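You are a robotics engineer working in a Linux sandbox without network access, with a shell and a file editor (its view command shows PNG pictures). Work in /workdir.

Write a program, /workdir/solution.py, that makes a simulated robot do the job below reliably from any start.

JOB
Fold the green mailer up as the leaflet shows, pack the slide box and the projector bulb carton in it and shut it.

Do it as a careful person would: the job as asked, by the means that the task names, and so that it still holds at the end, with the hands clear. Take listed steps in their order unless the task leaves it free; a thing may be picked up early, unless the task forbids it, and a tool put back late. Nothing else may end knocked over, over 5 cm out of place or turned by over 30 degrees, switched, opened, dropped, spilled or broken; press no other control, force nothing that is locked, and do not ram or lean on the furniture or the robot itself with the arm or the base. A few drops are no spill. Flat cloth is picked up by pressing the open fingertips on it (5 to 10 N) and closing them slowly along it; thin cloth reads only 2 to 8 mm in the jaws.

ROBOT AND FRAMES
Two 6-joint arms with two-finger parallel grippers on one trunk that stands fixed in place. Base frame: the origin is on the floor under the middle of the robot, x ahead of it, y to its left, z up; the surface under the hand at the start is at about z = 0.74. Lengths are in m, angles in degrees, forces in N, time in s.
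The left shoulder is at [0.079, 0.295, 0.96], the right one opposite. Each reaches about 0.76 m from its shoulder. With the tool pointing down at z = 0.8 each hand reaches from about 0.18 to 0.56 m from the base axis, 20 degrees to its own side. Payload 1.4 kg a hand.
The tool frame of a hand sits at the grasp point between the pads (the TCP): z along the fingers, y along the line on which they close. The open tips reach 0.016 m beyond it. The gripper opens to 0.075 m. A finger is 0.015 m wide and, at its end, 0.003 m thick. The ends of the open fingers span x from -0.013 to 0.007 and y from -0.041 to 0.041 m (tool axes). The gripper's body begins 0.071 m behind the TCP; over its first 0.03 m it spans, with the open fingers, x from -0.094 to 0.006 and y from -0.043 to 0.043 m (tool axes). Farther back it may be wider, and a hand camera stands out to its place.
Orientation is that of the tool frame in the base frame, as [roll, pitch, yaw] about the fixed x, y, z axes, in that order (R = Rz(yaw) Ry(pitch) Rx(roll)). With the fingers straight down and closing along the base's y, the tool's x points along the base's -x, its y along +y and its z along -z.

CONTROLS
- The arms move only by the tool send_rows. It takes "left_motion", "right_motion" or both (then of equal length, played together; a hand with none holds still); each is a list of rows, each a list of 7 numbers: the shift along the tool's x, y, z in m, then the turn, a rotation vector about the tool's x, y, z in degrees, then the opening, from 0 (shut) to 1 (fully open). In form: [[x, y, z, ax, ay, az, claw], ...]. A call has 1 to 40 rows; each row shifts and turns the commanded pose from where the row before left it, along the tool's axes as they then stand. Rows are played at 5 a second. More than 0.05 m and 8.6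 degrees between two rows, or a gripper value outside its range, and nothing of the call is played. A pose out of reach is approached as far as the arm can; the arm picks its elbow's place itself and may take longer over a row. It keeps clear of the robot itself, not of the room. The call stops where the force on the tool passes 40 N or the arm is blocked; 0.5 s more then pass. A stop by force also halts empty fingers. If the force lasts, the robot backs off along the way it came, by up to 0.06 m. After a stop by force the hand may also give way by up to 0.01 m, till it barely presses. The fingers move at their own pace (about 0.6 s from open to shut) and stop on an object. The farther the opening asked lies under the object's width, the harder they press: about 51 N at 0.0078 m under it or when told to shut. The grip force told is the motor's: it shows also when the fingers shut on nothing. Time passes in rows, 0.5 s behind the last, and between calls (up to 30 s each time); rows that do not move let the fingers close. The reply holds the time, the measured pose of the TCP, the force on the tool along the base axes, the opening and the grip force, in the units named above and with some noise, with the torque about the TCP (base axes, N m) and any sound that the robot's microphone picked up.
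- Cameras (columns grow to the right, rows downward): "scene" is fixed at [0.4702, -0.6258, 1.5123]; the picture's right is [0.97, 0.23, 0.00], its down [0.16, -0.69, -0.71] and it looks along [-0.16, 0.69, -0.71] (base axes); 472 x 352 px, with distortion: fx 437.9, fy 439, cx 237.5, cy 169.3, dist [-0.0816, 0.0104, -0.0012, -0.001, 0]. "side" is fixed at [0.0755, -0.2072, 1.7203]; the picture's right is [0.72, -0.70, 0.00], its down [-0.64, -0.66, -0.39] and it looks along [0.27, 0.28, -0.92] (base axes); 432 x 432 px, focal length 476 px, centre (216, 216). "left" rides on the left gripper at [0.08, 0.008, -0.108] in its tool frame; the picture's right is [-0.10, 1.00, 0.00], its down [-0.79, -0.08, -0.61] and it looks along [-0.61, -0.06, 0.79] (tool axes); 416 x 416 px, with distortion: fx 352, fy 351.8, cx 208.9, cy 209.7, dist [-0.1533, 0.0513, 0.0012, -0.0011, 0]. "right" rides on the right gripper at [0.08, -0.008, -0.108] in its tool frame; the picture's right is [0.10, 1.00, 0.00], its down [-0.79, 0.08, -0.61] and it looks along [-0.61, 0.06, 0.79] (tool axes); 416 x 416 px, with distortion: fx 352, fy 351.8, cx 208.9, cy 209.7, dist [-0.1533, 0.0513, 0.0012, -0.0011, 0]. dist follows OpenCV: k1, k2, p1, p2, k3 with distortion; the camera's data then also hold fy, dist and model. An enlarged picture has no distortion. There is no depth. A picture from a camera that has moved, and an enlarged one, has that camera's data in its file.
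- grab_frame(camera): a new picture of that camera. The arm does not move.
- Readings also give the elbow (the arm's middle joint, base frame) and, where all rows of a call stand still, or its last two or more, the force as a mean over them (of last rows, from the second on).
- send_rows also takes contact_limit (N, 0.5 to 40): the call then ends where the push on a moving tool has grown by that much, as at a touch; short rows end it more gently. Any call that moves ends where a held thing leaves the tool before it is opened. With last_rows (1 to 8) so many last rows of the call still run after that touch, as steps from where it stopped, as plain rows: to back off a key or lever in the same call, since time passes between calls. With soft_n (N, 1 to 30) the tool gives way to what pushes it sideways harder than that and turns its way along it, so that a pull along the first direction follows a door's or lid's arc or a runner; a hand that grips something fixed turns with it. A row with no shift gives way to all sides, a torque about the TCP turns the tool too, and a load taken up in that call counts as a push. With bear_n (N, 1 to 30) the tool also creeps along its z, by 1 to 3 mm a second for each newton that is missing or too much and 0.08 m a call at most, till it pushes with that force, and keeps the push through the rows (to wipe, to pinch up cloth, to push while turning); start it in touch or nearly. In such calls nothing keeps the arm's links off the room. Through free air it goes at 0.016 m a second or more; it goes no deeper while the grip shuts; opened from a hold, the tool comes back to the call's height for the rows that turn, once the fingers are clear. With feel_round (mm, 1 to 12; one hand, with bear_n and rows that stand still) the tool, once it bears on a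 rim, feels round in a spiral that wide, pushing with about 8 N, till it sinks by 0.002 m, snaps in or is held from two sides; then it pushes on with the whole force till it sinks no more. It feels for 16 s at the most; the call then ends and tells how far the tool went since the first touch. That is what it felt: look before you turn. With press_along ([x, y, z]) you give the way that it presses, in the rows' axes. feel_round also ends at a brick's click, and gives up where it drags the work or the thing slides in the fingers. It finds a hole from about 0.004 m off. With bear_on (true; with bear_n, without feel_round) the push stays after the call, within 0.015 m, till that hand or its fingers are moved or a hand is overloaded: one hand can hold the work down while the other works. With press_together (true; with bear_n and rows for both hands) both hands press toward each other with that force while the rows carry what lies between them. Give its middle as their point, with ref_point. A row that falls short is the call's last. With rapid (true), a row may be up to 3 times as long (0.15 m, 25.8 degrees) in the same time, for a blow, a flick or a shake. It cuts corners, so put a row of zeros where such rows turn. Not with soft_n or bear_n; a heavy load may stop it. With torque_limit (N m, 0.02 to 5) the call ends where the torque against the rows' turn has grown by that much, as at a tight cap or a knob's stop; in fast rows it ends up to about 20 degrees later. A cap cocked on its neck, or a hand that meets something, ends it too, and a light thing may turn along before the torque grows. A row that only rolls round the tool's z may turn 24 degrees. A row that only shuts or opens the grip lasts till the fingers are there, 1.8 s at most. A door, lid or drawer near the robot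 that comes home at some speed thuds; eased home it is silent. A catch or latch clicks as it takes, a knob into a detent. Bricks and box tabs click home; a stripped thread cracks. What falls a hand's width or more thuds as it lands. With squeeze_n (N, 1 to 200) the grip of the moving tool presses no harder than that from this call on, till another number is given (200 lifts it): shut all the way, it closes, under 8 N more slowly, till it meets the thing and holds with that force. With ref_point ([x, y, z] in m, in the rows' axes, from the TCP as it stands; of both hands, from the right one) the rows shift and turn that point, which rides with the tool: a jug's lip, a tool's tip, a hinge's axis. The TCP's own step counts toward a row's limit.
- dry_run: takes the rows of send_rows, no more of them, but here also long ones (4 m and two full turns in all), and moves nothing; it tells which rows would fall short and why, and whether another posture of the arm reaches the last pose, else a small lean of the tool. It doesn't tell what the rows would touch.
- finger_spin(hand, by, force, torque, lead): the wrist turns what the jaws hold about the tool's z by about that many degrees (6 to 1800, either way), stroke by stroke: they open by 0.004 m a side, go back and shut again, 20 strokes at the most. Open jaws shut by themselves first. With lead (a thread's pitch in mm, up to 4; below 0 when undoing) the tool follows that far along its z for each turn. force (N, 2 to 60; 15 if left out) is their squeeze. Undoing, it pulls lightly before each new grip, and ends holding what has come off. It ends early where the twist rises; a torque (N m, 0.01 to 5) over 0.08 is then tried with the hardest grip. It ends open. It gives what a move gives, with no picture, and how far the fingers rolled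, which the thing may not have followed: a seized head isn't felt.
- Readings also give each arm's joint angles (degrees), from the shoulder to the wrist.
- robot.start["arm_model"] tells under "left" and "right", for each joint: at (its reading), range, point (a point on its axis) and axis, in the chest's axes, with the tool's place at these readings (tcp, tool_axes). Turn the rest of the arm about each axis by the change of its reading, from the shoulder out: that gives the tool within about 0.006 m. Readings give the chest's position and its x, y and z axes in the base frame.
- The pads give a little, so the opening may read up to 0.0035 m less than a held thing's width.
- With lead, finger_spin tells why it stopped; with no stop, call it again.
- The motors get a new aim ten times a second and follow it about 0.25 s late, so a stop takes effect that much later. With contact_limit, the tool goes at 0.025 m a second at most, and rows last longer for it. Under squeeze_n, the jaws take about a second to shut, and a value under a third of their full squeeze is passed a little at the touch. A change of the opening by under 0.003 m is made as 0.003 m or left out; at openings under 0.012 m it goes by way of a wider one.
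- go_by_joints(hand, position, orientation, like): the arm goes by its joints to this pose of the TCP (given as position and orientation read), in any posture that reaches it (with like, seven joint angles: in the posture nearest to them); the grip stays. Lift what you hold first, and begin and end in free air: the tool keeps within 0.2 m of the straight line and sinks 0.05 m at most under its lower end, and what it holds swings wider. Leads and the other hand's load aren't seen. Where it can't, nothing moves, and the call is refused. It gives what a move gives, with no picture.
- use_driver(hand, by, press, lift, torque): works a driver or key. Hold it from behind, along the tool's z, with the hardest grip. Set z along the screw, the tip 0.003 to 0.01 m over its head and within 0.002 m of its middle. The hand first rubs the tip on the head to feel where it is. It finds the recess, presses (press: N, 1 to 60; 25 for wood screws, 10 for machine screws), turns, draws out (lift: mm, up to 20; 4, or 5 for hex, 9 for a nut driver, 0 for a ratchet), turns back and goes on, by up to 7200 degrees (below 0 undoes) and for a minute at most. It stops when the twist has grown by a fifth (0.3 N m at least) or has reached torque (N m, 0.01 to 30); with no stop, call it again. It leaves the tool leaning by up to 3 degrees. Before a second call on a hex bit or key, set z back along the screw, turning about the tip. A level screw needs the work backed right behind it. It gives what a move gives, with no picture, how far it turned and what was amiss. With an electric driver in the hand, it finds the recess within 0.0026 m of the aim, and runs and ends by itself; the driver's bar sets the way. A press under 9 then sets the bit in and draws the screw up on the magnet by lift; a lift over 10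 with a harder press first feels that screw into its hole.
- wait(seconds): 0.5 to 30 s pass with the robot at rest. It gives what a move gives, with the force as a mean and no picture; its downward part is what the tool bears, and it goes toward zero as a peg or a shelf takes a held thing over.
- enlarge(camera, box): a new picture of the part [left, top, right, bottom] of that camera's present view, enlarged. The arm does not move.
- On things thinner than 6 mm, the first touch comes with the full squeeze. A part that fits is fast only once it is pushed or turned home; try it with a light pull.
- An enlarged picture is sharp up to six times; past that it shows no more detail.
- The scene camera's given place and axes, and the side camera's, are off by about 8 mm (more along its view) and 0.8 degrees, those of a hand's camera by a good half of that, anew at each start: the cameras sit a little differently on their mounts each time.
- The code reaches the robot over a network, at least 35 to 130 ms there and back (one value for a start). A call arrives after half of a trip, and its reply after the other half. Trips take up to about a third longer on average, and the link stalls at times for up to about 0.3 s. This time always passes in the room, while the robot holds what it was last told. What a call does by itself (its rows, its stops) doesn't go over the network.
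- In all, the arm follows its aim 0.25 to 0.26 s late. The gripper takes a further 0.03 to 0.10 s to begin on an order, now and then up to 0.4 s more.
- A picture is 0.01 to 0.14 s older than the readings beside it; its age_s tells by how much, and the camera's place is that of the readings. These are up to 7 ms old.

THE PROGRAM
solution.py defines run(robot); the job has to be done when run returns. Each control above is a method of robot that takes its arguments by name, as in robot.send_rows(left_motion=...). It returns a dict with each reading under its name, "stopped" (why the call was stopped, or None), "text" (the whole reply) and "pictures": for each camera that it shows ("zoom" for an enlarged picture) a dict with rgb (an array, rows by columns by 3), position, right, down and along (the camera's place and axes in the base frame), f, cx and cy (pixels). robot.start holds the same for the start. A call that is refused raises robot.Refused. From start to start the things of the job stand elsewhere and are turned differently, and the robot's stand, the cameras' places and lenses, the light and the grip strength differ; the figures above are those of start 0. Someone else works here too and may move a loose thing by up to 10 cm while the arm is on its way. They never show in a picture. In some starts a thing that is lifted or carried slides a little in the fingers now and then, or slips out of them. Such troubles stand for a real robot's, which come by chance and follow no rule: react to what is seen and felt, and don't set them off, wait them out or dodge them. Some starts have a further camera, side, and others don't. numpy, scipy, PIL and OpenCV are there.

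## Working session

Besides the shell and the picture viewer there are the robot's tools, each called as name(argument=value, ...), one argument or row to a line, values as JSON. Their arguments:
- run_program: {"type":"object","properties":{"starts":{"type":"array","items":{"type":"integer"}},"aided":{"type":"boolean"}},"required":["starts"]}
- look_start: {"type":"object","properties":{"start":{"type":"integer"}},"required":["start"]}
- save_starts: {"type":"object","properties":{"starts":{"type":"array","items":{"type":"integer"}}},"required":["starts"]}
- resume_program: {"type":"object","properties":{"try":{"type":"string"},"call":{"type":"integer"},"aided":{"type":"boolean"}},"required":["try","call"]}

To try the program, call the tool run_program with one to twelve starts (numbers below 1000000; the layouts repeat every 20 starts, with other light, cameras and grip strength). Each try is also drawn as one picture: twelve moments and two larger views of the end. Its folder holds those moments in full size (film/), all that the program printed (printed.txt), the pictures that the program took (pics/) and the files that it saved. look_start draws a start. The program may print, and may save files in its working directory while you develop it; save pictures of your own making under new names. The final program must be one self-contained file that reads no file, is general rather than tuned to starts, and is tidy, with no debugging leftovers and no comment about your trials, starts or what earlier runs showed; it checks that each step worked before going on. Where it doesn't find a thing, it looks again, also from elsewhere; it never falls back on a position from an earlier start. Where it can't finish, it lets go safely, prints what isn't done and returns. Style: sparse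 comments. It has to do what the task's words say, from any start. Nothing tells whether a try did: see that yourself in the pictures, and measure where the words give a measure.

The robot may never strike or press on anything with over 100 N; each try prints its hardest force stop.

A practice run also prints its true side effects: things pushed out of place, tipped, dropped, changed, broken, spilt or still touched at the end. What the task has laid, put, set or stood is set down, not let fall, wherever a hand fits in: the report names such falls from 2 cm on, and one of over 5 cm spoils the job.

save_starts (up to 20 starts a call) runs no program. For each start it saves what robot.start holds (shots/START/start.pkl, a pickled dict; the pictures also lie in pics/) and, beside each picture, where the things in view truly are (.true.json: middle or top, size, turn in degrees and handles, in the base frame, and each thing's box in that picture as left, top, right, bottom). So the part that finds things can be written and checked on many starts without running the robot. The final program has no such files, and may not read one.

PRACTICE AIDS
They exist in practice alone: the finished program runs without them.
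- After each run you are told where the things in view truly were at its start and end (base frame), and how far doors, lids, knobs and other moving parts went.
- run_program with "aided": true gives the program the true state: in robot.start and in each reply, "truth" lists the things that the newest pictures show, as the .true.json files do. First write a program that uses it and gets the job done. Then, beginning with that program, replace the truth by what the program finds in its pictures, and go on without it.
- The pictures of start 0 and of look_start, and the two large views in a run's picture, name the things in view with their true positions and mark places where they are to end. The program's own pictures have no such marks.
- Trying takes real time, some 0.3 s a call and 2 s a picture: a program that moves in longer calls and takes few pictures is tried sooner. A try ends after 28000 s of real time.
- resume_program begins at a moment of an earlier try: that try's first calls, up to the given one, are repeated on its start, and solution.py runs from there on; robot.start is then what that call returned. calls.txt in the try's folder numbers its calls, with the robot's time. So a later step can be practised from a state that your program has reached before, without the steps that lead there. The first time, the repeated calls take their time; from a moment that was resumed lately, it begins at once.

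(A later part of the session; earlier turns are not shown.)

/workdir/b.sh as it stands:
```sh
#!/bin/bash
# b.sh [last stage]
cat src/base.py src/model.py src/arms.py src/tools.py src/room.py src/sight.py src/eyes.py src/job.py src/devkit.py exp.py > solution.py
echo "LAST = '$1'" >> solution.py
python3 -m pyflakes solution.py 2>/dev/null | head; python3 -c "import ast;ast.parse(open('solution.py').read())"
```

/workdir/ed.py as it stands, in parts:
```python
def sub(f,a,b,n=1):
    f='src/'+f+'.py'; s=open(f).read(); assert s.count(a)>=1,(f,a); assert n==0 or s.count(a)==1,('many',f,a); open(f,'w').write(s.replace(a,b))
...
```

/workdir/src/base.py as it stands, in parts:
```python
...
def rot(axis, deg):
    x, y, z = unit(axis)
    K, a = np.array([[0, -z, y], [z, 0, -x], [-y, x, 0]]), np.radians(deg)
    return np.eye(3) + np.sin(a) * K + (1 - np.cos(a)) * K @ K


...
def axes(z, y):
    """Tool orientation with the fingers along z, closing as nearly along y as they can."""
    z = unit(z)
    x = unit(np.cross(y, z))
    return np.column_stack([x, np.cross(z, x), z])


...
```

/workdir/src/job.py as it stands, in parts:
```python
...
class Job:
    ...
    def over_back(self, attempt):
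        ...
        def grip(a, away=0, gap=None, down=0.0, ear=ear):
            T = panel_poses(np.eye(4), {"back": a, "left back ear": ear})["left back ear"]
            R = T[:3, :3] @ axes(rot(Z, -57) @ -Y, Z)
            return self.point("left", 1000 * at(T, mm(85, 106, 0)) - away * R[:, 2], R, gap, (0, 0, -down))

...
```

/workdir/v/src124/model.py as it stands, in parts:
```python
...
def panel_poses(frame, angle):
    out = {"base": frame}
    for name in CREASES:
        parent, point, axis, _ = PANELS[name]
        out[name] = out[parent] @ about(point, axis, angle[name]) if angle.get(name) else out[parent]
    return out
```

```bash
cd /workdir; cat src/base.py src/model.py src/arms.py src/tools.py src/room.py
```

```text
import re
from contextlib import contextmanager, suppress
from copy import copy

import cv2
import numpy as np
from scipy.linalg import block_diag
from scipy.optimize import least_squares
from scipy.spatial.transform import Rotation as Rot

X, Y, Z = np.eye(3)
SIDES = ("left", "right")


def unit(v):
    v = np.asarray(v, float)
    return v / np.sqrt(v @ v)


def rot(axis, deg):
    x, y, z = unit(axis)
    K, a = np.array([[0, -z, y], [z, 0, -x], [-y, x, 0]]), np.radians(deg)
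    return np.eye(3) + np.sin(a) * K + (1 - np.cos(a)) * K @ K


def pose(p=(0, 0, 0), R=np.eye(3)):
    T = np.eye(4)
    T[:3, :3], T[:3, 3] = R, p
    return T


def inv(T):
    return pose(-T[:3, :3].T @ T[:3, 3], T[:3, :3].T)


def at(T, p):
    return np.asarray(p, float) @ T[:3, :3].T + T[:3, 3]


def about(point, axis, deg):
    R = rot(axis, deg)
    return pose(point - R @ np.asarray(point, float), R)


def turn_of(R):
    return Rot.from_matrix(R).as_rotvec(degrees=True)


def misfit(A, B):
    D = inv(A) @ B
    return np.r_[D[:3, 3], turn_of(D[:3, :3])]


def axes(z, y):
    """Tool orientation with the fingers along z, closing as nearly along y as they can."""
    z = unit(z)
    x = unit(np.cross(y, z))
    return np.column_stack([x, np.cross(z, x), z])


def blend(A, B, s, roll=0.0):
    """The pose at the share s of the way from A to B, which includes that roll about z."""
    R = A[:3, :3] @ Rot.from_rotvec(s * turn_of(A[:3, :3].T @ B[:3, :3] @ rot(Z, -roll)), degrees=True).as_matrix()
    return pose(A[:3, 3] + s * (B[:3, 3] - A[:3, 3]), R @ rot(Z, s * roll))


def swing(a, b, axis):
    """The angle about axis that takes a toward b."""
    return np.degrees(np.arctan2(np.cross(a, b) @ axis, a @ b - (a @ axis) * (b @ axis)))


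class Kin:
    """One arm's kinematics in the base frame."""

    def __init__(self, model, chest):
        use = [0, 1, 3, 4, 5, 6]
        self.q0 = np.array(model["at"])[use]
        self.lo, self.hi = np.array(model["range"])[use].T
        self.point = p = np.array(model["point"])[use] + chest
        self.axis = a = np.array([unit(model["axis"][i]) for i in use])
        self.tool = pose(np.add(model["tcp"], chest), Rot.from_matrix(np.array(model["tool_axes"]).T).as_matrix())
        self.wrist = p[5] + (p[4] - p[5]) @ a[5] * a[5]

    def chain(self, q):
        """The tool's pose, and each joint's place and axis."""
        R, t, points, spins = np.eye(3), np.zeros(3), [], []
        for a, p, d in zip(self.axis, self.point, q - self.q0):
            points.append(R @ p + t)
            spins.append(R @ a)
            J = rot(a, d)
            R, t = R @ J, t + R @ (p - J @ p)
        return pose(t, R) @ self.tool, np.array(points), np.array(spins)

    def solve(self, T):
        """Joint angles for the pose T, and the degrees to spare at the tightest joint (below 0: out of reach)."""
        p, a, w = self.point, self.axis, self.wrist
        D = T @ inv(self.tool)
        pan = swing(w - p[0], at(D, w) - p[0], a[0])
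        D = about(p[0], a[0], -pan) @ D
        roll = D[:3, :3] @ a[5]
        bend = np.degrees(np.arccos(np.clip(roll @ a[1], -1, 1)) - np.arccos(a[5] @ a[1])) * np.sign(np.cross(a[1], a[5]) @ a[4])
        pitch = swing(rot(a[4], bend) @ a[5], roll, a[1])
        spin = swing(a[4], (rot(a[1], pitch) @ rot(a[4], bend)).T @ D[:3, :3] @ a[4], a[5])
        upper, fore = p[2] - p[1], p[3] - p[2]
        span = at(D, w) - rot(a[1], pitch) @ (w - p[3]) - p[1]
        cosine = (span @ span - upper @ upper - fore @ fore) / (2 * np.linalg.norm(upper) * np.linalg.norm(fore))
        elbow = np.degrees(np.arccos(np.clip(cosine, -1, 1))) - swing(upper, fore, a[1])
        lift = swing(upper + rot(a[1], elbow) @ fore, span, a[1])
        q = (self.q0 + [pan, lift, elbow, pitch - lift - elbow, bend, spin] + 180) % 360 - 180
        return q, min((q - self.lo).min(), (self.hi - q).min(), 200 * (0.99 - cosine))


def mm(*v):
    return np.array(v, float) / 1000


HALF = 0.0015


def blank():
    """The mailer's panels as name: (parent, hinge point, hinge axis, outline). Its x points to the lid, its y to the left."""
    def both(*half):
        return mm(*half, *[(u, -v) for u, v in half[::-1]])

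    panels = {
        "base": (None, None, None, both((-51.7, 83.3), (51.7, 83.3))),
        "front": ("base", mm(-51.7, 0, 0), Y, both((-106.3, 0.1), (-109.2, 7.1), (-116.3, 10), (-116.3, 80), (-51.7, 80))),
        "back": ("base", mm(51.7, 0, 0), -Y, both((51.7, 80), (116.7, 80))),
        "lid": ("back", mm(116.7, 0, 0), -Y, both((116.7, 72), (216.5, 72))),
        "tuck": ("lid", mm(216.5, 0, 0), -Y, both((216.5, 67.5), (254.6, 67.5), (264.6, 64.8), (271.9, 57.5), (274.6, 47.5))),
    }
    ear = [(54.8, 80), (54.8, 123.6), (58.5, 127.2), (98.7, 127.2), (113, 101.7), (113.5, 80)]
    wing = [(119.5, 72), (122, 84.3), (126.8, 96.5), (134, 106.6), (145.4, 116.7), (161.6, 128), (190, 128), (208.5, 72)]
    for side, s in (("left", 1), ("right", -1)):
        for name, parent, hinge, outline in (
                ("front ear", "front", 80, [(-u, v) for u, v in ear]),
                ("back ear", "back", 80, ear),
                ("wing", "lid", 72, wing),
                ("outer", "base", 83.3, [(-53, 83.3), (-53, 148.3), (53, 148.3), (53, 83.3)]),
                ("top", side + " outer", 148.3, [(-48.8, 148.3), (-48.7, 155.3), (48.7, 155.3), (48.8, 148.3)]),
                ("inner", side + " top", 155.3, [(-48.7, 155.3), (-46, 218.3), (46, 218.3), (48.7, 155.3)])):
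            panels[side + " " + name] = (parent, mm(0, s * hinge, 0), s * X, mm(*outline) * [1, s])
    return panels


PANELS = blank()
CREASES = list(PANELS)[1:]


def panel_poses(frame, angle):
    out = {"base": frame}
    for name in CREASES:
        parent, point, axis, _ = PANELS[name]
        out[name] = out[parent] @ about(point, axis, angle[name]) if angle.get(name) else out[parent]
    return out


STIFF = np.array([80.0, 80, 80, 10, 10, 10])
FLEX = np.array([0, 0.01, 0.16, 0.33, 0, 0])
SLACK = np.array([0.13, 0.36, 0.16, 0.2, 0.23, 0.17])
FULL = 0.075
TIP = mm(0, 0, 16)


class Trouble(Exception):
    pass


class Arm:
    """One arm: turns true poses into commands, and readings into true poses."""

    def __init__(self, side, start):
        self.side = side
        self.kin = Kin(start["arm_model"][side], np.array(start["chest position"]))
        self.offset, self.stand = np.zeros(6), np.eye(4)
        self.update(start)
        self.gap, self.cmd, self.adrift = self.opening, self.read, False
        self.taken = None  # where the item in the hand came from
        self.resync()
        self.trail = [self.aim]

    def resync(self):
        self.push, self.way = np.zeros((2, 6))
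        self.aim = self.true()
        self.aim_q = self.solve(self.aim)[0]

    def update(self, reply):
        s = self.side
        self.read = pose(reply[s + "_position"], Rot.from_euler("xyz", reply[s + "_orientation"], degrees=True).as_matrix())
        self.q = self.kin.solve(self.read)[0]
        self.force = np.array(reply.get(s + "_mean force", reply[s + "_contact_force"]))
        self.opening = reply[s + "_finger_gap"]

    def torques(self, q, push):
        """Joint torques from the arm's weight, and from a push: a force and a torque at the TCP."""
        F, p, a = self.kin.chain(q)
        centres = np.array([p[0], (p[1] + p[2]) / 2, (p[2] + p[3]) / 2, p[4], p[5], at(F, [-0.04, 0, -0.08])])
        weights = 9.81 * np.array([0, 1.2, 1.0, 0.5, 0.4, 0.7])
        moment = np.cumsum((weights[:, None] * centres)[::-1], 0)[::-1] - np.cumsum(weights[::-1])[::-1, None] * p
        return (a * np.cross(moment, -Z)).sum(1), np.cross(a, F[:3, 3] - p) @ push[:3] + a @ push[3:]

    def bent(self, q):
        return q + FLEX * np.subtract(*self.torques(q, self.push))

    def true_q(self):
        return self.bent(self.q) + self.offset

    def true(self):
        return self.stand @ self.kin.chain(self.true_q())[0]

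    def solve(self, T):
        return self.kin.solve(inv(self.stand) @ T)

    def raised(self, T, height):
        """T lifted to that height, or as near it as the arm reaches: a list of one pose or none."""
        lifts = np.arange(height - T[2, 3], 0, -0.02)
        return [P for P in (pose(Z * lift) @ T for lift in lifts) if self.solve(P)[1] > 4][:1]

    def long_roll(self, T):
        """The wrist's roll on the way to T, where it is so long that the shortest turn might go the wrong way round."""
        roll = (self.solve(T)[0] - self.aim_q)[5] * (self.kin.axis[5] @ self.kin.tool[:3, 2])
        return roll if abs(roll) > 130 else 0.0

    def order(self, T, gap, push, tip):
        """The command that takes the tool to the true pose T, where it pushes with that force. At the end of its reach it leans about its tip."""
        for leaned in range(16):
            q, spare = self.solve(T)
            way = np.clip(self.way + (q - self.aim_q) / 0.08, -1, 1)
            weight, load = self.torques(q, push)
            cmd = self.kin.chain(q - self.offset - FLEX * (weight - load) + np.degrees(load / STIFF) + SLACK * way)[0]
            if spare > -3 and self.kin.solve(cmd)[1] > 1.5:
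                break
            T = about(at(T, tip), np.cross(T[:3, 2], (at(T, -10 * TIP) - self.kin.point[0]) * [1, 1, 0]), 1) @ T
        else:
            raise Trouble(f"the {self.side} hand cannot reach {T[:3, 3].round(3)}")
        log_lean(leaned)
        self.trail = self.trail + [T] if push.any() else [T]
        self.aim, self.aim_q, self.way, self.gap, self.push = T, q, way, gap, push
        return cmd, float(np.clip(gap / FULL, 0, 1))

    def relative(self, orders):
        rows = []
        for cmd, claw in orders:
            D, self.cmd = inv(self.cmd) @ cmd, cmd
            rows.append([*map(float, D[:3, 3]), *map(float, turn_of(D[:3, :3])), claw])
        return rows


class Goal:
    """A tool pose, an opening and a push; what is None stays. The tool's point tip goes there in a line, and bears the push."""

    def __init__(self, T=None, gap=None, push=None, tip=TIP, twist=0.0):
        self.T, self.gap, self.push, self.tip, self.twist = T, gap, push, tip, twist


class Arms:
    def __init__(self, robot):
        self.robot, self.now, self.clicks = robot, robot.start, 0
        self.arm = {s: Arm(s, robot.start) for s in SIDES}

    def __getitem__(self, side):
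        return self.arm[side]

    def take(self, reply):
        self.now = reply
        self.clicks += "click" in reply["text"]
        for a in self.arm.values():
            a.update(reply)

    def wait(self, seconds):
        self.take(self.robot.wait(seconds=seconds))

    def go(self, paths, step=0.03, turn=7.5, rest=0, **options):
        """Moves the hands through their lists of goals, in step with each other."""
        paths = {s: p if isinstance(p, list) else [p] for s, p in paths.items()}
        plans = {s: copy(self[s]) for s in paths}
        rows = {s: [] for s in paths}
        for k in range(max(map(len, paths.values()))):
            legs, n = {}, 1
            for s, path in paths.items():
                a, g = plans[s], path[k] if k < len(path) else Goal()
                T = a.aim if g.T is None else g.T
                A, B, roll = a.aim @ pose(g.tip), T @ pose(g.tip), a.long_roll(T)
                push = a.push if g.push is None else np.r_[g.push, np.cross(B[:3, :3] @ g.tip, g.push) + g.twist * Z]
                legs[s] = (A, B, roll, g.tip, np.r_[a.gap, a.push], np.r_[a.gap if g.gap is None else g.gap, push])
                n = max(n, np.linalg.norm(B[:3, 3] - A[:3, 3]) / step, np.linalg.norm(push - a.push) / 5,
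                        50 * np.linalg.norm(turn_of(A[:3, :3].T @ blend(A, B, 0.02, roll)[:3, :3])) / turn)
            for f in np.linspace(0, 1, int(np.ceil(n - 1e-6)) + 1)[1:]:
                for s, (A, B, roll, tip, old, new) in legs.items():
                    mix = old + f * (new - old)
                    rows[s].append(plans[s].order(blend(A, B, f, roll) @ pose(-tip), mix[0], mix[1:], tip))
        for s in paths:
            vars(self[s]).update(vars(plans[s]))
        self.play({s: r + r[-1:] * rest for s, r in rows.items()}, **options)
        for a in map(self.arm.get, paths):
            if a.adrift and not a.push.any() and at(a.aim, TIP)[2] > 0.785:
                self.wait(0.5)
                log('drift')
                a.cmd, a.adrift = a.kin.chain(a.q + SLACK * a.way)[0], False

    def play(self, orders, **options):
        """Sends the commands. A call that ends because a row falls a little short, or because card slips from the fingers, goes on."""
        while all(orders.values()):
            arms = [self[s] for s in orders]
            passed = {s: [self[s].cmd] + [cmd for cmd, _ in o] for s, o in orders.items()}
            rows = {s + "_motion": self[s].relative(o[:40]) for s, o in orders.items()}
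            long = any(np.linalg.norm(r[:3]) > 0.049 or np.linalg.norm(r[3:6]) > 8.5 for rs in rows.values() for r in rs)
            self.take(self.robot.send_rows(**rows, **options, **({"rapid": True} if long else {})))
            stopped, done, fatal = self.now["stopped"], 40, False
            shorts = re.findall(r"(left|right) hand out of reach.*?row (\d+).*?short by ([\d.]+) m and ([\d.]+)", self.now["text"])
            if stopped:
                log('STOP ' + stopped[:90])
                row, slipped = re.search(r"row (\d+)", stopped), "held thing" in stopped
                done, fatal = int(row[1]) if row else 40, not slipped or any(a.taken is not None for a in arms)
                for a in arms:
                    a.cmd, a.adrift, a.taken = a.read, True, None if slipped else a.taken
            elif shorts:
                log(f'SHORT {shorts}')
                done, fatal = int(shorts[0][1]), any(float(m) > 0.02 or float(deg) > 12 for *_, m, deg in shorts)
                for s in orders:
                    self[s].cmd = passed[s][done]
                for s, _, m, deg in shorts:
                    step = np.linalg.norm(misfit(*passed[s][done - 1:done + 1]).reshape(2, 3), axis=1) @ (500, 1)
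                    back = min(1, (500 * float(m) + float(deg)) / (step + 1e-6))
                    self[s].cmd, self[s].adrift = blend(self[s].cmd, passed[s][done - 1], back), True
            if fatal:
                for a in arms:
                    a.resync()
                raise Trouble(f"a move ended early ({stopped or 'out of reach'})")
            orders = {s: o[done:] for s, o in orders.items()}



MIRROR = np.diag([1.0, -1, 1, 1])


def other(side):
    return SIDES[1 - SIDES.index(side)]


def lean(out, near=0.0, closing=Y):
    """A left hand's orientation: from upright its wrist leans to the left by out and toward the robot by near."""
    return axes(-(rot(X, -out) @ rot(Y, -near) @ Z), closing)


def placed(p, R, tip=TIP):
    """The tool pose that has its point tip at p, which is in mm."""
    return pose(mm(*p) - R @ tip, R)


def sided(side, T):
    return T if side == "left" else MIRROR @ T @ MIRROR


def aimed(tilt, bearing=0.0, roll=0.0):
    """A left hand's orientation: the wrist is tilted from upright toward the left, and from there by bearing toward the robot.
    With no roll the fingers close in the plane of the tilt; a roll of 90 has the camera under the hand."""
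    return rot(Z, bearing) @ rot(X, -tilt) @ rot(Z, -roll) @ np.diag([-1.0, 1, -1])


TABLE = 0.74
SIZE = {"slide box": mm(100, 54, 19), "bulb carton": mm(85, 40, 19)}
LABEL = {"slide box": mm(87, 41), "bulb carton": mm(76, 31)}
LENGTH = 0.2746
PARK = {"left": pose([0.47, 0.3, TABLE]), "right": pose([0.455, -0.272, TABLE])}


def station(x):
    return pose([x, 0, TABLE + HALF])


def rectangle(T, low, high):
    return at(T, [(low[0], low[1], 0), (high[0], low[1], 0), (high[0], high[1], 0), (low[0], high[1], 0)])


def footprint(name, T, fingers=0.0):
    half = SIZE[name] / 2 + fingers * Y
    return rectangle(T, -half, half)


def sweep(A, B):
    """The ground that the flat mailer covers on its way from A to B."""
    return [at(blend(A, B, s), np.pad(p[3], ((0, 0), (0, 1)))) for s in np.linspace(0, 1, 12) for p in PANELS.values()]


ELBOW_ROOM = [rectangle(station(0), mm(150, -232), mm(575, 245)), rectangle(station(0), mm(270, -340), mm(392, 340))]
TABLE_HALVES = [np.mgrid[0.25:0.7:5j, -0.05:0.5:5j, TABLE:TABLE:1j].reshape(3, -1).T * (1, s, 1) for s in (1, -1)]


class Ground:
    """How far places on the table are from a set of outlines."""

    CELL, CORNER = 0.004, np.array([0, -0.7])

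    def __init__(self, outlines):
        free = np.ones((350, 250), np.uint8)
        for outline in outlines:
            cv2.fillPoly(free, [self.cells(outline)], 0)
        self.room = self.CELL * cv2.distanceTransform(free, cv2.DIST_L2, 5)

    def cells(self, points):
        return np.clip((points[:, :2] - self.CORNER) / self.CELL + 0.5, 0, (249, 349)).astype(np.int32)

    def around(self, outline):
        edge = np.linspace(outline, np.roll(outline, 1, 0), 12).reshape(-1, 3)
        return self.room[tuple(self.cells(edge).T[::-1])].min()


def grasps(steep=False):
    """Tool poses in an item's frame, the best first."""
    leans = ((0, 0), (12, 0)) if steep else ((12, 0), (0, 0), (25, 0), (-15, 0), (35, 0), (-30, 0), (12, 10), (12, -10), (30, 10), (30, -10), (-30, 10), (-30, -10))
    return [placed((0, 0, 9 + abs(pitch) / 10), rot(Z, yaw) @ rot(Y, -pitch) @ rot(X, roll) @ lean(0)) for pitch, roll in leans for yaw in (0, 180)]


def spots(side):
    """Places to put an item down on that side, the best first."""
    best = PARK[side]
    grid = [pose([x, y, TABLE], rot(Z, yaw)) for x in np.arange(0.325, 0.5, 0.015) for y in np.arange(-0.28, 0.3, 0.0125) for yaw in (0, 90)
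            if (x < 0.48 or yaw) and y * best[1, 3] > 0]
    return [best] + sorted(grid, key=lambda T: np.linalg.norm(T[:3, 3] - best[:3, 3]))
```

```bash
cd /workdir; cat src/sight.py src/eyes.py
```

```text
def chart():
    """A map of the flat blank that numbers its panels, and points along their edges: panel, place, outward normal, cut or creased."""
    cells, rim = np.full((1000, 1200), 255, np.uint8), []
    for k, (*_, outline) in enumerate(PANELS.values()):
        cv2.fillPoly(cells, [np.round(16 * (2000 * outline + (300, 500))).astype(np.int32)], k, shift=4)
        outward = np.sign(cv2.contourArea(outline.astype(np.float32), True))
        for a, b in zip(outline, np.roll(outline, -1, 0)):
            n = int(np.linalg.norm(b - a) / 0.005)
            rim += [(k, *(a + (i + 0.5) / n * (b - a)), 0, *np.cross([*unit(b - a), 0], outward * Z)) for i in range(n)]
    rim = np.array(rim)
    return cells, rim[:, 0].astype(int), rim[:, 1:4], rim[:, 4:]


def panel_at(p):
    cell = np.clip(2000 * p[..., :2] + (300.5, 500.5), 0, (1199, 999)).astype(int)
    return CHART[cell[..., 1], cell[..., 0]]


def lineage(name):
    return [name] + lineage(PANELS[name][0]) if name else []


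CHART, RIM_PANEL, RIM, RIM_OUT = chart()
CUT = panel_at(RIM + 0.001 * RIM_OUT) == 255
MOVES = np.array([[name in lineage(panel) for name in ["base"] * 6 + CREASES] for panel in PANELS])


def stacked(frame, angle):
    return np.array(list(panel_poses(frame, angle).values()))


def faces(angle, step):
    """Points all over the mailer, in its own frame."""
    p = np.mgrid[-0.12:0.28:step, -0.22:0.22:step, :1].reshape(3, -1).T
    return np.vstack([at(T, p[panel_at(p) == k]) for k, T in enumerate(stacked(np.eye(4), angle))])


def box(xs, ys, zs):
    return [(x, y, z) for x in xs for y in ys for z in zs]


def arm_parts(arm):
    """Sets of points whose hulls cover an arm."""
    g = 500 * arm.opening
    T, joints = arm.true(), at(arm.stand, arm.kin.chain(arm.true_q())[1])
    hand = [box((-6, 8), (s * g, s * (g + 3)), [16]) + box((-85, 8), (s * g, s * (g + 22)), [-55]) for s in (1, -1)]
    hand += [box((-98, 8), (-g - 45, g + 45), (-55, -90)), box((-80, -10), (-35, 35), (-90, -200))]
    hand += [box((-15, 75), (-12, 12), (-118, -130)), box((70, 106), (-26, 26), (-112, -140))]
    links = np.vstack([np.linspace(a, b, 12) for a, b in zip(joints[:4], joints[1:5])])
    return [at(T, mm(*part)) for part in hand] + [p + 0.036 * np.array(box(*[(-1, 1)] * 3)) for p in links]


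def camera_pose(cam):
    return pose(cam["position"], Rot.from_matrix(np.column_stack([cam["right"], cam["down"], cam["along"]])).as_matrix())


def nudge(x):
    return pose(x[:3], Rot.from_rotvec(x[3:6], degrees=True).as_matrix())


def twists(T):
    """The motions of a shift along each axis of T and of a degree's turn about it."""
    a = T[:3, :3].T
    return np.block([[a, 0 * a], [np.radians(np.cross(T[:3, 3], a)), np.radians(a)]])


class View:
    """A picture without distortion, taken from the pose T. What the arms hide counts as unknown."""

    def __init__(self, name, cam, T, hulls):
        self.name, self.T, self.told = name, T, camera_pose(cam)
        self.f, self.c = np.array([cam["f"], cam.get("fy", cam["f"])]), np.array([cam["cx"], cam["cy"]])
        K = np.array([[self.f[0], 0, self.c[0]], [0, self.f[1], self.c[1]], [0, 0, 1]])
        self.rgb = cv2.undistort(np.float32(cam["rgb"]), K, np.array(cam.get("dist", np.zeros(5)), float))
        free = np.ones(self.rgb.shape[:2], np.uint8)
        for hull in hulls:
            if at(inv(T), hull)[:, 2].min() > 0.012:
                cv2.fillConvexPoly(free, cv2.convexHull(self.project(hull).astype(np.int32)), 0)
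        self.free = np.float32(cv2.erode(free, np.ones((9, 9))))
        self.light = cv2.GaussianBlur(self.rgb[..., 1] + 6, (0, 0), 4)
        self.tint = cv2.GaussianBlur(self.rgb @ np.float32([-0.59, 1, -0.41]), (0, 0), 0.7) / self.light / 0.3
        self.green = np.float32(np.clip(3 * self.tint - 1.5, -self.free, 1))

    def paint(self, name):
        """How much each pixel has of an item's colour."""
        if name == "slide box":
            return self.free * np.clip(-self.tint - 0.4, 0, 1)
        return self.free * np.clip(2.5 * cv2.GaussianBlur(self.rgb @ np.float32([-0.85, 0, 1]), (0, 0), 0.7) / self.light - 0.1, 0, 1)

    def project(self, P):
        local = at(inv(self.T), P)
        return np.where(local[..., 2:] > 0.01, local[..., :2] / np.maximum(local[..., 2:], 0.01) * self.f + self.c, -99)

    def rays(self, uv):
        return np.c_[(uv - self.c) / self.f, np.ones(len(uv))] @ self.T[:3, :3].T

    def read(self, image, uv):
        return cv2.remap(image, np.float32(uv).reshape(len(uv), -1, 2), None, cv2.INTER_LINEAR).reshape(uv.shape[:-1])

    def cast(self, poses, uv):
        """The number of the panel that each pixel would show, or -1."""
        eye = np.einsum("kij,ki->kj", poses[:, :3, :3], self.T[:3, 3] - poses[:, :3, 3])[:, None]
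        rays = self.rays(uv) @ poses[:, :3, :3] + 1e-12
        depth = (np.sign(eye[..., 2]) * HALF - eye[..., 2]) / rays[..., 2]
        hit = (panel_at(eye + depth[..., None] * rays) == np.arange(len(poses))[:, None]) & (depth > 0)
        return np.where(hit.any(0), np.where(hit, depth, 9).argmin(0), -1)

    def edges(self, poses, reach):
        """Looks for the ends of the green faces, up to reach from where they should be.
        For each point: how clear its edge is, how far out it lies, how it answers a twist, and its panel."""
        R, eye = poses[RIM_PANEL, :3, :3], self.T[:3, 3]
        P, out = np.einsum("nij,nj->ni", R, RIM) + poses[RIM_PANEL, :3, 3], np.einsum("nij,nj->ni", R, RIM_OUT)
        P += HALF * R[..., 2] * np.sign(((eye - P) * R[..., 2]).sum(1))[:, None]
        across = np.cross(P - eye, np.cross(R[..., 2], out))
        across *= (np.sign((across * out).sum(1)) / np.linalg.norm(across, axis=1))[:, None]
        uv, normal = self.project(P), across @ self.T[:3, :2]
        normal /= np.linalg.norm(normal, axis=1)[:, None] + 1e-9
        scale = ((self.project(P + 0.001 * across) - uv) * normal).sum(1) / 0.001
        k = np.flatnonzero((self.read(self.free, uv + 2 * normal) > 0.9) & (scale > 0))
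        rind = CUT[k] * 2 * HALF * scale[k] * np.sign(((eye - P[k]) * out[k]).sum(1)) * np.abs((R[k, :, 2] * across[k]).sum(1))
        k = k[(self.cast(poses, uv[k] - 2 * normal[k]) == RIM_PANEL[k]) & ((self.cast(poses, uv[k] + 3 * normal[k]) < 0) | (rind > 1.5))]
        if not len(k):
            return np.zeros(0), np.zeros(0), np.zeros((0, 6)), k
        span = np.linspace(-1, 1, 31)
        steps = np.maximum(3, reach * scale[k])[:, None] * span
        half = np.maximum(1.2, steps[:, 16:17])
        inner, outer = (uv[k, None] + (steps + s * half)[..., None] * normal[k, None] for s in (-1, 1))
        behind, beyond = self.read(self.tint, inner), self.read(self.tint, outer)
        drop = behind - beyond
        liked = drop * (behind > 0.4) * (beyond < 0.55) * self.read(self.free, outer) * (1 - 0.4 * span ** 2)
        n, best = np.arange(len(k)), liked[:, 1:-1].argmax(1) + 1
        a, b, c = (drop[n, best + i] for i in (-1, 0, 1))
        miss = (steps[n, best] + steps[:, 16] * np.clip(0.5 * (a - c) / np.minimum(a - 2 * b + c, -1e-6), -1, 1)) / scale[k]
        return np.clip(4 * liked[n, best] - 0.8, 0, 1), miss, np.c_[across[k], np.cross(P[k], across[k])], RIM_PANEL[k]

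    def agreement(self, poses):
        """How well the mailer, laid out so, explains the picture: by its area and by its edges."""
        step = np.clip(0.005 * self.f[0] / np.linalg.norm(poses[0, :3, 3] - self.T[:3, 3]), 5, 9)
        uv = np.mgrid[2:self.rgb.shape[1]:step, 2:self.rgb.shape[0]:step].reshape(2, -1).T
        green = self.read(self.green, uv)
        clear, miss, _, _ = self.edges(poses, 0.004)
        return green[green != 0] @ (self.cast(poses, uv[green != 0]) >= 0) + 2 * (clear * np.exp(-(miss / 0.003) ** 2) - 0.3).sum()


def level(T, shift, yaw):
    return pose(T[:3, 3] + shift, rot(Z, yaw) @ T[:3, :3])


def scan(probes, T, reach, turn, count=10):
    """The pose near T, on the table, where the probes gather most evidence. A probe is a view, its evidence, and points that ride on T."""
    shifts = np.mgrid[-1:1:(2 * count + 1) * 1j, -1:1:(2 * count + 1) * 1j, :1].reshape(3, -1).T * reach
    yaws = np.linspace(-turn, turn, 2 * count + 1)
    scores = np.array([sum(view.read(image, view.project(at(level(T, 0, yaw), points) + shifts[:, None])).sum(1) for view, image, points in probes) for yaw in yaws])
    yaw, shift = np.unravel_index((scores - 1e-3 * np.abs(yaws)[:, None] - np.linalg.norm(shifts, axis=1)).argmax(), scores.shape)
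    return level(T, shifts[shift], yaws[yaw]), scores.max()


def fit(views, frame, angle, spread, play, reaches=(0.012, 0.008, 0.005, 0.003, 0.002)):
    """Fits the mailer's frame and creases, each within its spread, to the edges seen. Each view may move by the play.
    Returns them with the information matrix of all these unknowns, and the share of edges found."""
    sigma = np.r_[spread, np.tile(np.repeat(play, 3), len(views))]
    x, n, cameras = np.zeros(len(sigma)), len(spread), [v.T for v in views]
    now, bent = frame, angle
    for reach in reaches:
        poses = stacked(now, bent)
        hinges = [(at(T, PANELS[c][1]), np.radians(T[:3, :3] @ PANELS[c][2])) for c, T in zip(CREASES, poses[1:])]
        motions = np.vstack([twists(now)] + [np.r_[np.cross(p, a), a] for p, a in hinges])
        seen = [v.edges(poses, reach) for v in views]
        J = np.hstack([np.vstack([W @ motions.T * MOVES[panel] for _, _, W, panel in seen]), block_diag(*[-s[2] @ twists(v.T).T for s, v in zip(seen, views)])])
        clear, miss = (np.concatenate([s[i] for s in seen]) for i in (0, 1))
        step = np.zeros(len(x))
        for width in (0.8 * reach, 0.5 * reach, 0.3 * reach, 0.3 * reach):
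            weight = clear / (1 + ((miss - J @ step) / width) ** 2) ** 2 / (0.001 + 0.1 * reach) ** 2
            information = J.T * weight @ J + np.diag(sigma ** -2.0)
            step = np.linalg.solve(information, J.T * weight @ miss - x / sigma ** 2)
        x += step
        now, bent = frame @ nudge(x), {c: angle[c] + d for c, d in zip(CREASES, x[6:])}
        for v, T, d in zip(views, cameras, x[n:].reshape(-1, 6)):
            v.T = T @ nudge(d)
    return now, bent, information, ((clear > 0.5) & (np.abs(miss) < 0.0015)).sum() / (len(clear) + 10)


def ring(name, grow):
    """Points round an item's label."""
    corners = rectangle(pose(Z * SIZE[name][2]), -LABEL[name] / 2 - grow, LABEL[name] / 2 + grow)
    return np.linspace(corners, np.roll(corners, 1, 0), 8)[1:-1].reshape(-1, 3)


def label_score(view, name, T):
    """How clearly the view shows the item's label at T, from 0 to 1."""
    paint, seen = view.paint(name), view.read(view.free, view.project(at(T, ring(name, 0))[None])).sum()
    return sum(sign * view.read(paint, view.project(at(T, ring(name, sign * 0.0025))[None])).sum() for sign in (1, -1)) / max(seen, 18)


def match_label(views, name, near):
    if not views:
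        return 0, near
    probes = [(v, sign * v.paint(name), ring(name, sign * 0.0025)) for v in views for sign in (1, -1)]
    T = scan(probes, scan(probes, near, 0.03, 90)[0], 0.005, 8, 7)[0]
    return max(label_score(v, name, T) for v in views), T


def candidates(views, name):
    """Poses on the table where the item's colour shows, the likeliest first."""
    top = np.mgrid[0.15:0.8:0.005, -0.6:0.6:0.005, :1].transpose(1, 2, 3, 0)[:, :, 0] + Z * (TABLE + SIZE[name][2])
    amount, seen = np.zeros((2, *top.shape[:2]), np.float32)
    for v in views:
        amount += v.read(v.paint(name), v.project(top))
        seen += v.read(v.free, v.project(top))
    amount = cv2.GaussianBlur(amount / (seen + 1), (0, 0), 6)
    peaks = sorted(np.argwhere((amount == cv2.dilate(amount, np.ones((9, 9)))) & (amount > 0.015)), key=lambda k: -amount[tuple(k)])
    matches = [match_label(views, name, pose([*top[tuple(k)][:2], TABLE])) for k in peaks[:8]]
    return [T for score, T in sorted(matches, key=lambda m: -m[0]) if score > 0.06]


def track(views, frame, angle, doubt, loose):
    """Follows the mailer from its last frame and angles. The creases in doubt are searched over their ranges, the loose ones may
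    have given a little. Returns the frame, the angles and the share of edges found."""
    cameras, angle = [v.T for v in views], dict(angle)
    spread = np.r_[0.01, 0.01, 0.001, 1, 1, 4, [12 if c in doubt else 4 if c in loose else 1e-6 for c in CREASES]]
    for reaches in ((0.016, 0.012, 0.008, 0.005), (0.008, 0.005, 0.003, 0.002)):
        for c, (low, high) in doubt.items():
            options = np.arange(low, high + 1, 4.0)
            angle[c] = max(options, key=lambda a: sum(v.agreement(stacked(frame, {**angle, c: a})) for v in views) - 0.05 * abs(a - angle[c]))
        for v, T in zip(views, cameras):
            v.T = T
        frame, angle, _, share = fit(views, frame, angle, spread, (0.001, 0.12), reaches)
    return frame, {**angle, **{c: np.clip(angle[c], *span) for c, span in doubt.items()}}, share




RIGID = np.full(6 + len(CREASES), 1e-6)


class Eyes:
    """The cameras, and where they truly are."""

    def __init__(self, robot, arms):
        self.robot, self.arms, self.lens = robot, arms, robot.start["pictures"]
        self.fixed = [name for name in self.lens if name not in SIDES]
        self.slip = {name: np.eye(4) for name in self.lens}
        self.mount = {s: inv(arms[s].read) @ camera_pose(self.lens[s]) for s in SIDES}

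    def place(self, name, told, q):
        if name in SIDES:
            a = self.arms[name]
            told = a.stand @ a.kin.chain(q + a.offset)[0] @ self.mount[name]
        return told @ self.slip[name]

    def view(self, name, cam):
        told = camera_pose(cam)
        q = self.arms[name].bent(self.arms[name].kin.solve(told @ inv(self.mount[name]))[0]) if name in SIDES else None
        view = View(name, cam, self.place(name, told, q), [part for s in SIDES for part in arm_parts(self.arms[s])])
        view.q = q
        return view

    def grab(self, name):
        return self.view(name, self.robot.grab_frame(camera=name)["pictures"][name])

    def sees(self, name, points):
        """The share of these points that a picture would show."""
        T = self.arms[name].read @ self.mount[name] if name in SIDES else camera_pose(self.lens[name])
        view = self.view(name, dict(self.lens[name], position=T[:3, 3], right=T[:3, 0], down=T[:3, 1], along=T[:3, 2]))
        return view.read(view.free, view.project(points[None])).mean()

    def look(self, points, least=0.2, margin=12):
        """Pictures of these points from all cameras that show enough of them."""
        return [self.grab(name) if name in SIDES else self.zoom(name, points, margin) for name in self.lens if self.sees(name, points) > least]

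    def zoom(self, name, points, margin=12):
        """A picture from a fixed camera, enlarged round these points."""
        whole = self.view(name, self.lens[name])
        uv, size = whole.project(points), whole.free.shape[::-1]
        low, high = np.clip(uv.min(0) - margin, 0, size), np.clip(uv.max(0) + margin, 0, size)
        if (high - low).min() < 24:
            return self.grab(name)
        return self.view(name, self.robot.enlarge(camera=name, box=[int(x) for x in (*low, *high)])["pictures"]["zoom"])

    def align(self, view, frame, reach):
        """Moves a view till it shows the flat blank at that frame. Tells whether it is found."""
        flat = dict.fromkeys(CREASES, 0.0)
        view.T = frame @ inv(scan([(view, view.green, faces(flat, 0.016))], frame, reach, 200 * reach, 8)[0]) @ view.T
        fit([view], frame, flat, RIGID, (0.02, 3), (0.03, 0.02, 0.012))
        *_, information, share = fit([view], frame, flat, RIGID, (0.02, 3))
        view.blur, view.frame = np.linalg.inv(information[-6:, -6:]), frame
        return share > 0.55

    def calibrate(self, views, frame):
        """Finds the joints' offsets, the cameras' slips and the blank's frame that agree best with these aligned views.
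        Returns the frame and each view's misfit, in standard deviations."""
        camera = np.array([0.006, 0.006, 0.012, 0.6, 0.6, 0.6])
        sigma = np.r_[0.1, 0.1, 20, np.tile([2.5] * 6 + [0.003, 0.003, 0.003, 0.5, 1, 0.1], 2), np.ravel([camera * (0.6 if n in SIDES else 1) for n in self.lens])]

        def adopt(x):
            for a, (offset, stand) in zip(map(self.arms.__getitem__, SIDES), x[3:27].reshape(2, 2, 6)):
                a.offset, a.stand = offset, pose(a.kin.point[0]) @ nudge(stand) @ pose(-a.kin.point[0])
            self.slip = dict(zip(self.lens, map(nudge, x[27:].reshape(-1, 6))))
            return level(frame, [x[0], x[1], 0], x[2])

        def weight(v):
            blur = v.blur + np.diag(np.repeat((2e-4, 0.03), 3) ** 2)
            if v.name in SIDES:
                J = np.array([misfit(*(self.place(v.name, None, v.q + d) for d in (0, step))) for step in np.diag(np.repeat((0.08, 0.12), 3))])
                blur += J.T @ J
            return np.linalg.inv(np.linalg.cholesky(blur))

        def residuals(x):
            F = adopt(x * sigma)
            return np.r_[np.ravel([w @ misfit(F @ inv(v.frame) @ v.T, self.place(v.name, v.told, v.q)) for v, w in zip(views, weights)]), x]

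        weights = [weight(v) for v in views]
        x = least_squares(residuals, np.zeros(len(sigma)), method="lm", ftol=1e-3).x
        best = least_squares(residuals, x, loss="soft_l1", f_scale=2, ftol=1e-3)
        return adopt(best.x * sigma), np.sqrt((best.fun[:6 * len(views)].reshape(-1, 6) ** 2).mean(1))
```

```bash
cd /workdir; cat src/devkit.py; cat exp.py; cat lg.sh st.sh ed.py lib.py
```

```text
import pickle, glob, os, builtins


def print(*a, **k):
    with open('log.txt', 'a') as f:
        builtins.print(*a, **k, file=f)


class Counted:
    def __init__(self, robot, n=0):
        self.robot, self.n, self.start, self.Refused, self.time = robot, n, robot.start, robot.Refused, robot.start['time']
        self.truth = {t['name']: t for t in robot.start.get('truth', [])}

    def __getattr__(self, name):
        def call(**k):
            self.n += 1
            r = getattr(self.robot, name)(**k)
            self.time = r.get('time', self.time)
            if name in ('grab_frame', 'enlarge'):
                self.truth.update({t['name']: t for t in r.get('truth', [])})
            else:
                self.truth = {}
            return r
        return call


_init = View.__init__
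def _keep(self, *a):
    _init(self, *a)
    self.args = a
View.__init__ = _keep


def nick(n):
    return "".join(w[0].upper() if w in ("left", "right") else w[:2] for w in n.split())


def f3(v, k=1000):
    return "[" + " ".join(f"{x*k:.0f}" for x in v) + "]"


def true_frame():
    t = RB.truth.get("green mailer")
    return t and pose([*t["centre"][:2], 0.7415], rot(Z, (t["yaw"] + 180) % 180 - 90))


def true_angles():
    return {t["name"][13:].replace(" wall top", " top").replace(" wall", "").replace("lid wing", "wing").replace(" flap", "").replace("lid tuck", "tuck"): t["now"]
            for t in RB.truth.values() if "now" in t and t["name"].startswith("green mailer ")}


def true_item(name):
    return next((pose([*t["centre"][:2], t["centre"][2] - .0095], rot(Z, t["yaw"])) for n, t in RB.truth.items() if n.endswith(name) and 'goal' not in n), None)


def gauge():
    return JOB.__dict__.get('gauge', np.eye(4))


def log(tag, s=None):
    if s is None:
        return print(tag)
    a, Mi = JOB.arms[s], inv(JOB.frame)
    print(tag, s[0], f3(at(Mi @ a.aim, TIP)), 'e', f3(at(Mi @ a.true(), TIP) - at(Mi @ a.aim, TIP)), f'g{a.opening*1000:.1f}', f3(a.force, 1) if np.linalg.norm(a.force) > 22 else '')


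def log_shot(s, on=True):
    if on:
        v = JOB.eyes.grab(s)
        cv2.imwrite(f'shot_{RB.n:03d}.png', np.uint8(v.rgb[:, :, ::-1].clip(0, 255)))


def log_lean(n):
    if n > 7:
        print(f'~{n}', end=' ')


def log_see(views, frame, B, doubt, share):
    import sys
    F, A, before = true_frame(), true_angles(), (JOB.frame, JOB.angle)
    last = JOB.__dict__.setdefault('shown', dict.fromkeys(CREASES, 0.0))
    s = ' '.join(f"{nick(c)}={B[c]:.0f}" + (f"/{A[c]:.0f}" if c in A and abs(A[c] - B[c]) > 2.5 else '' if c in A else '?')
                 for c in CREASES if c in doubt or abs(A.get(c, B[c]) - last[c]) > 2.5 or abs(A.get(c, B[c]) - B[c]) > 12)
    last.update({c: A.get(c, B[c]) for c in CREASES if c in doubt or abs(A.get(c, B[c]) - last[c]) > 2.5})
    e = '' if F is None else misfit(gauge() @ F, frame)[[0, 1, 5]] * (1000, 1000, 1)
    f = sys._getframe(2)
    print(f' @{RB.n} {f.f_code.co_name}', f3(frame[:2, 3]), f'{swing(X, frame[:3, 0], Z):.0f}', ('E' + f3(e, 1)) if len(e) and np.abs(e).max() > 3.5 else '', f's{share:.1f}' if share < .55 else '', s)
    pickle.dump(([v.args for v in views], before, doubt, frame, B, RB.truth, gauge()), open(f'see_{RB.n:03d}.pkl', 'wb'))


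def log_item(views, name, near, T, score):
    G = true_item(name)
    e = None if G is None or T is None else misfit(gauge() @ G, T)
    print(f' @{RB.n} item', name[:5], f'{score:.2f}', None if T is None else f3(T[:3, 3]), '' if e is None else f3([*e[:3] * 1000, (e[5] + 90) % 180 - 90], 1))
    pickle.dump(([v.args for v in views], name, near, T, RB.truth, gauge()), open(f'item_{RB.n:03d}_{name[:2]}.pkl', 'wb'))


def log_survey(views, chi):
    F = true_frame()
    if F is not None:
        JOB.gauge = JOB.frame @ inv(F)
    print('survey', [sum(v.name == s for v in views) for s in SIDES], len(views), f'chi {np.median(chi):.2f} {chi.max():.2f}', '' if F is None else f3(misfit(F, JOB.frame)[[0, 1, 5]] * (1000, 1000, 1), 1),
          *[f3(JOB.arms[s].offset, 1) for s in SIDES])


def peek(p=(0, 0, 40), h=.2):
    for n in JOB.eyes.fixed:
        JOB.eyes.zoom(n, at(JOB.frame, mm(*p) + h * np.array(box((-1, 1), (-1, 1), (0,)))))


def save(name):
    arms = JOB.arms
    arms.wait(0.5)
    pickle.dump((RB.n, RB.time, name, {k: v for k, v in JOB.eyes.__dict__.items() if k not in ('robot', 'arms')}, {k: v for k, v in JOB.__dict__.items() if k not in ('arms', 'robot', 'eyes')},
                 {s: {k: v for k, v in arms[s].__dict__.items() if k != 'kin'} for s in SIDES}, MODEL), open(f'cp_{name}.pkl', 'wb'))
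    print(f'== {name} {RB.n} t={RB.time:.0f}')


def begin(robot, cls):
    """Returns the name of the last stage that is done."""
    global RB, JOB, MODEL
    done = None
    if robot.start['time'] > 0:
        cks = [pickle.load(open(f, 'rb')) for f in sorted(glob.glob('/workdir/runs/*/cp_*.pkl'), reverse=True)[:900]]
        best = min(cks, key=lambda ck: abs(ck[1] - robot.start['time']) / 10 + 300 * sum(np.abs(ck[5][s]['read'][:3, 3] - robot.start[s + '_position']).max() for s in SIDES))
        print('resuming', best[2], best[0], round(best[1] - robot.start['time'], 2))
        n, _, done, eyes, job, arms, MODEL = best
        robot.start['arm_model'], robot.start['pictures'] = MODEL, eyes['lens']
        RB = Counted(robot, n)
        JOB = cls(RB)
        JOB.__dict__.update(job)
        JOB.eyes.__dict__.update(eyes)
        for s in SIDES:
            JOB.arms[s].__dict__.update(arms[s])
    else:
        RB, MODEL = Counted(robot), robot.start['arm_model']
        JOB = cls(RB)
    return done


def run(robot):
    done = begin(robot, Job)
    stages = [s.__name__ for _, s in STEPS]
    stages = stages[stages.index(done) + 1:] if done else stages
    try:
        for name in stages[:stages.index(LAST) + 1] if LAST in stages else stages:
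            getattr(JOB, name)()
            save(name)
    except Trouble as e:
        print("TROUBLE", e)
        peek()
        JOB.withdraw()



#!/bin/bash
# lg.sh run from_stage [to_stage] : part of each log
for d in runs/$1_start*; do echo "#### ${d##*_}"; awk -v a="$2" -v b="$3" 'BEGIN{p=(a=="")} p{print} $1=="=="&&$2==a{p=1} $1=="=="&&$2==b{exit}' $d/log.txt | cut -c1-170; done
#!/bin/bash
# st.sh run n : how each ended
for d in runs/$1_start*; do echo "#### ${d##*_} $(grep '==' $d/log.txt | tail -1) $(grep -i error $d/printed.txt | tail -1 | cut -c1-150)"; grep -v '^==\|^end' $d/log.txt | tail -${2:-1} | cut -c1-200; done
def sub(f,a,b,n=1):
    f='src/'+f+'.py'; s=open(f).read(); assert s.count(a)>=1,(f,a); assert n==0 or s.count(a)==1,('many',f,a); open(f,'w').write(s.replace(a,b))
def method(f,name,new,indent='    '):
    import re
    f='src/'+f+'.py'; s=open(f).read()
    m=re.search(rf'^{indent}def {name}\(.*?(?=^{indent}[^\s]|^[^\s]|\Z)',s,re.S|re.M); assert m,name
    tail='\n\n' if indent else '\n\n\n'
    open(f,'w').write(s[:m.start()]+(new.strip('\n')+tail if new else '')+s[m.end():])
import sys,pickle,glob,json,os,time
for f in ('base','model','arms','tools','room','sight','eyes'): exec(open(f'/workdir/src/{f}.py').read())
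from mont import mont
np.set_printoptions(precision=2,suppress=True,linewidth=200)
def overlay(v,frame,angle,reach=.003):
    im=np.clip(v.rgb*(0.55+.45*v.free[...,None]),0,255).astype(np.uint8)[:,:,::-1].copy(); im=cv2.resize(im,None,fx=2,fy=2)
    poses=stacked(frame,angle)
    for T,(n,p) in zip(poses,PANELS.items()):
        o=np.pad(p[3],((0,0),(0,1))); o[:,2]=HALF*np.sign((v.T[:3,3]-T[:3,3])@T[:3,2])
        for a,b in zip(o,np.roll(o,-1,0)):
            uv=v.project(at(T,np.linspace(a,b,max(2,int(np.linalg.norm(b-a)/.004)))))
            for q in uv: cv2.circle(im,tuple(np.clip(2*q+.5,-50,2000).round().astype(int).tolist()),1,(0,0,255),-1)
    return im
def truth_of(s):
    T={}
    for f in glob.glob(f'/workdir/shots/{s}/pics/*.true.json'):
        t=json.load(open(f)); t=t if isinstance(t,list) else t['things']; T.update({x['name']:x for x in t})
    return T
def frame_of(T):
    m=T['green mailer']; return pose([*m['centre'][:2],.7415],rot(Z,(m['yaw']+180)%180-90))
FLAT=dict.fromkeys(CREASES,0.)
def err(D): return np.r_[D[:3,3]*1000,turn_of(D[:3,:3])]
```

```bash
cd /workdir; cat > e3.py <<'EOF'
from ed import *
sub('job','''            T = panel_poses(np.eye(4), {"back": a, "left back ear": ear})["left back ear"]
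            R = T[:3, :3] @ axes(rot(Z, -57) @ -Y, Z)
''','''            T, flatter = (panel_poses(np.eye(4), {"back": a, "left back ear": e})["left back ear"] for e in (ear, min(ear, 8)))
            R = flatter[:3, :3] @ axes(rot(Z, -57) @ -Y, Z)
''')
EOF
python3 e3.py; time python3 fake.py
```

```text
2403
0.27 raise_back 330 spare 7 lean 0 plate 27
0.27 front_wall 173 spare 4 lean 0 plate 8
0.27 right_wall 285 spare 2 lean 6 plate 63
0.27 left_wall 243 spare 2 lean 1 plate 63
0.27 lid_flaps 342 spare 2 lean 3 plate 75
2254
0.305 raise_back 181 spare 4 lean 0 plate 62
0.305 front_wall 173 spare 4 lean 0 plate 8
0.305 right_wall 285 spare 2 lean 6 plate 63
0.305 left_wall 243 spare 2 lean 1 plate 63
0.305 lid_flaps 342 spare 2 lean 3 plate 75
[(0, 'survey'), (1, 'square'), (2, 'raise_back'), (3, 'back_wall'), (4, 'front_wall'), (5, 'ears'), (6, 'right_wall'), (7, 'left_wall'), (8, 'pack'), (9, 'lid_flaps'), (10, 'close')]
real	0m21.336s
user	0m21.302s
sys	0m0.132s
```

```bash
cd /workdir; ./b.sh
```

```text
(no output)
```

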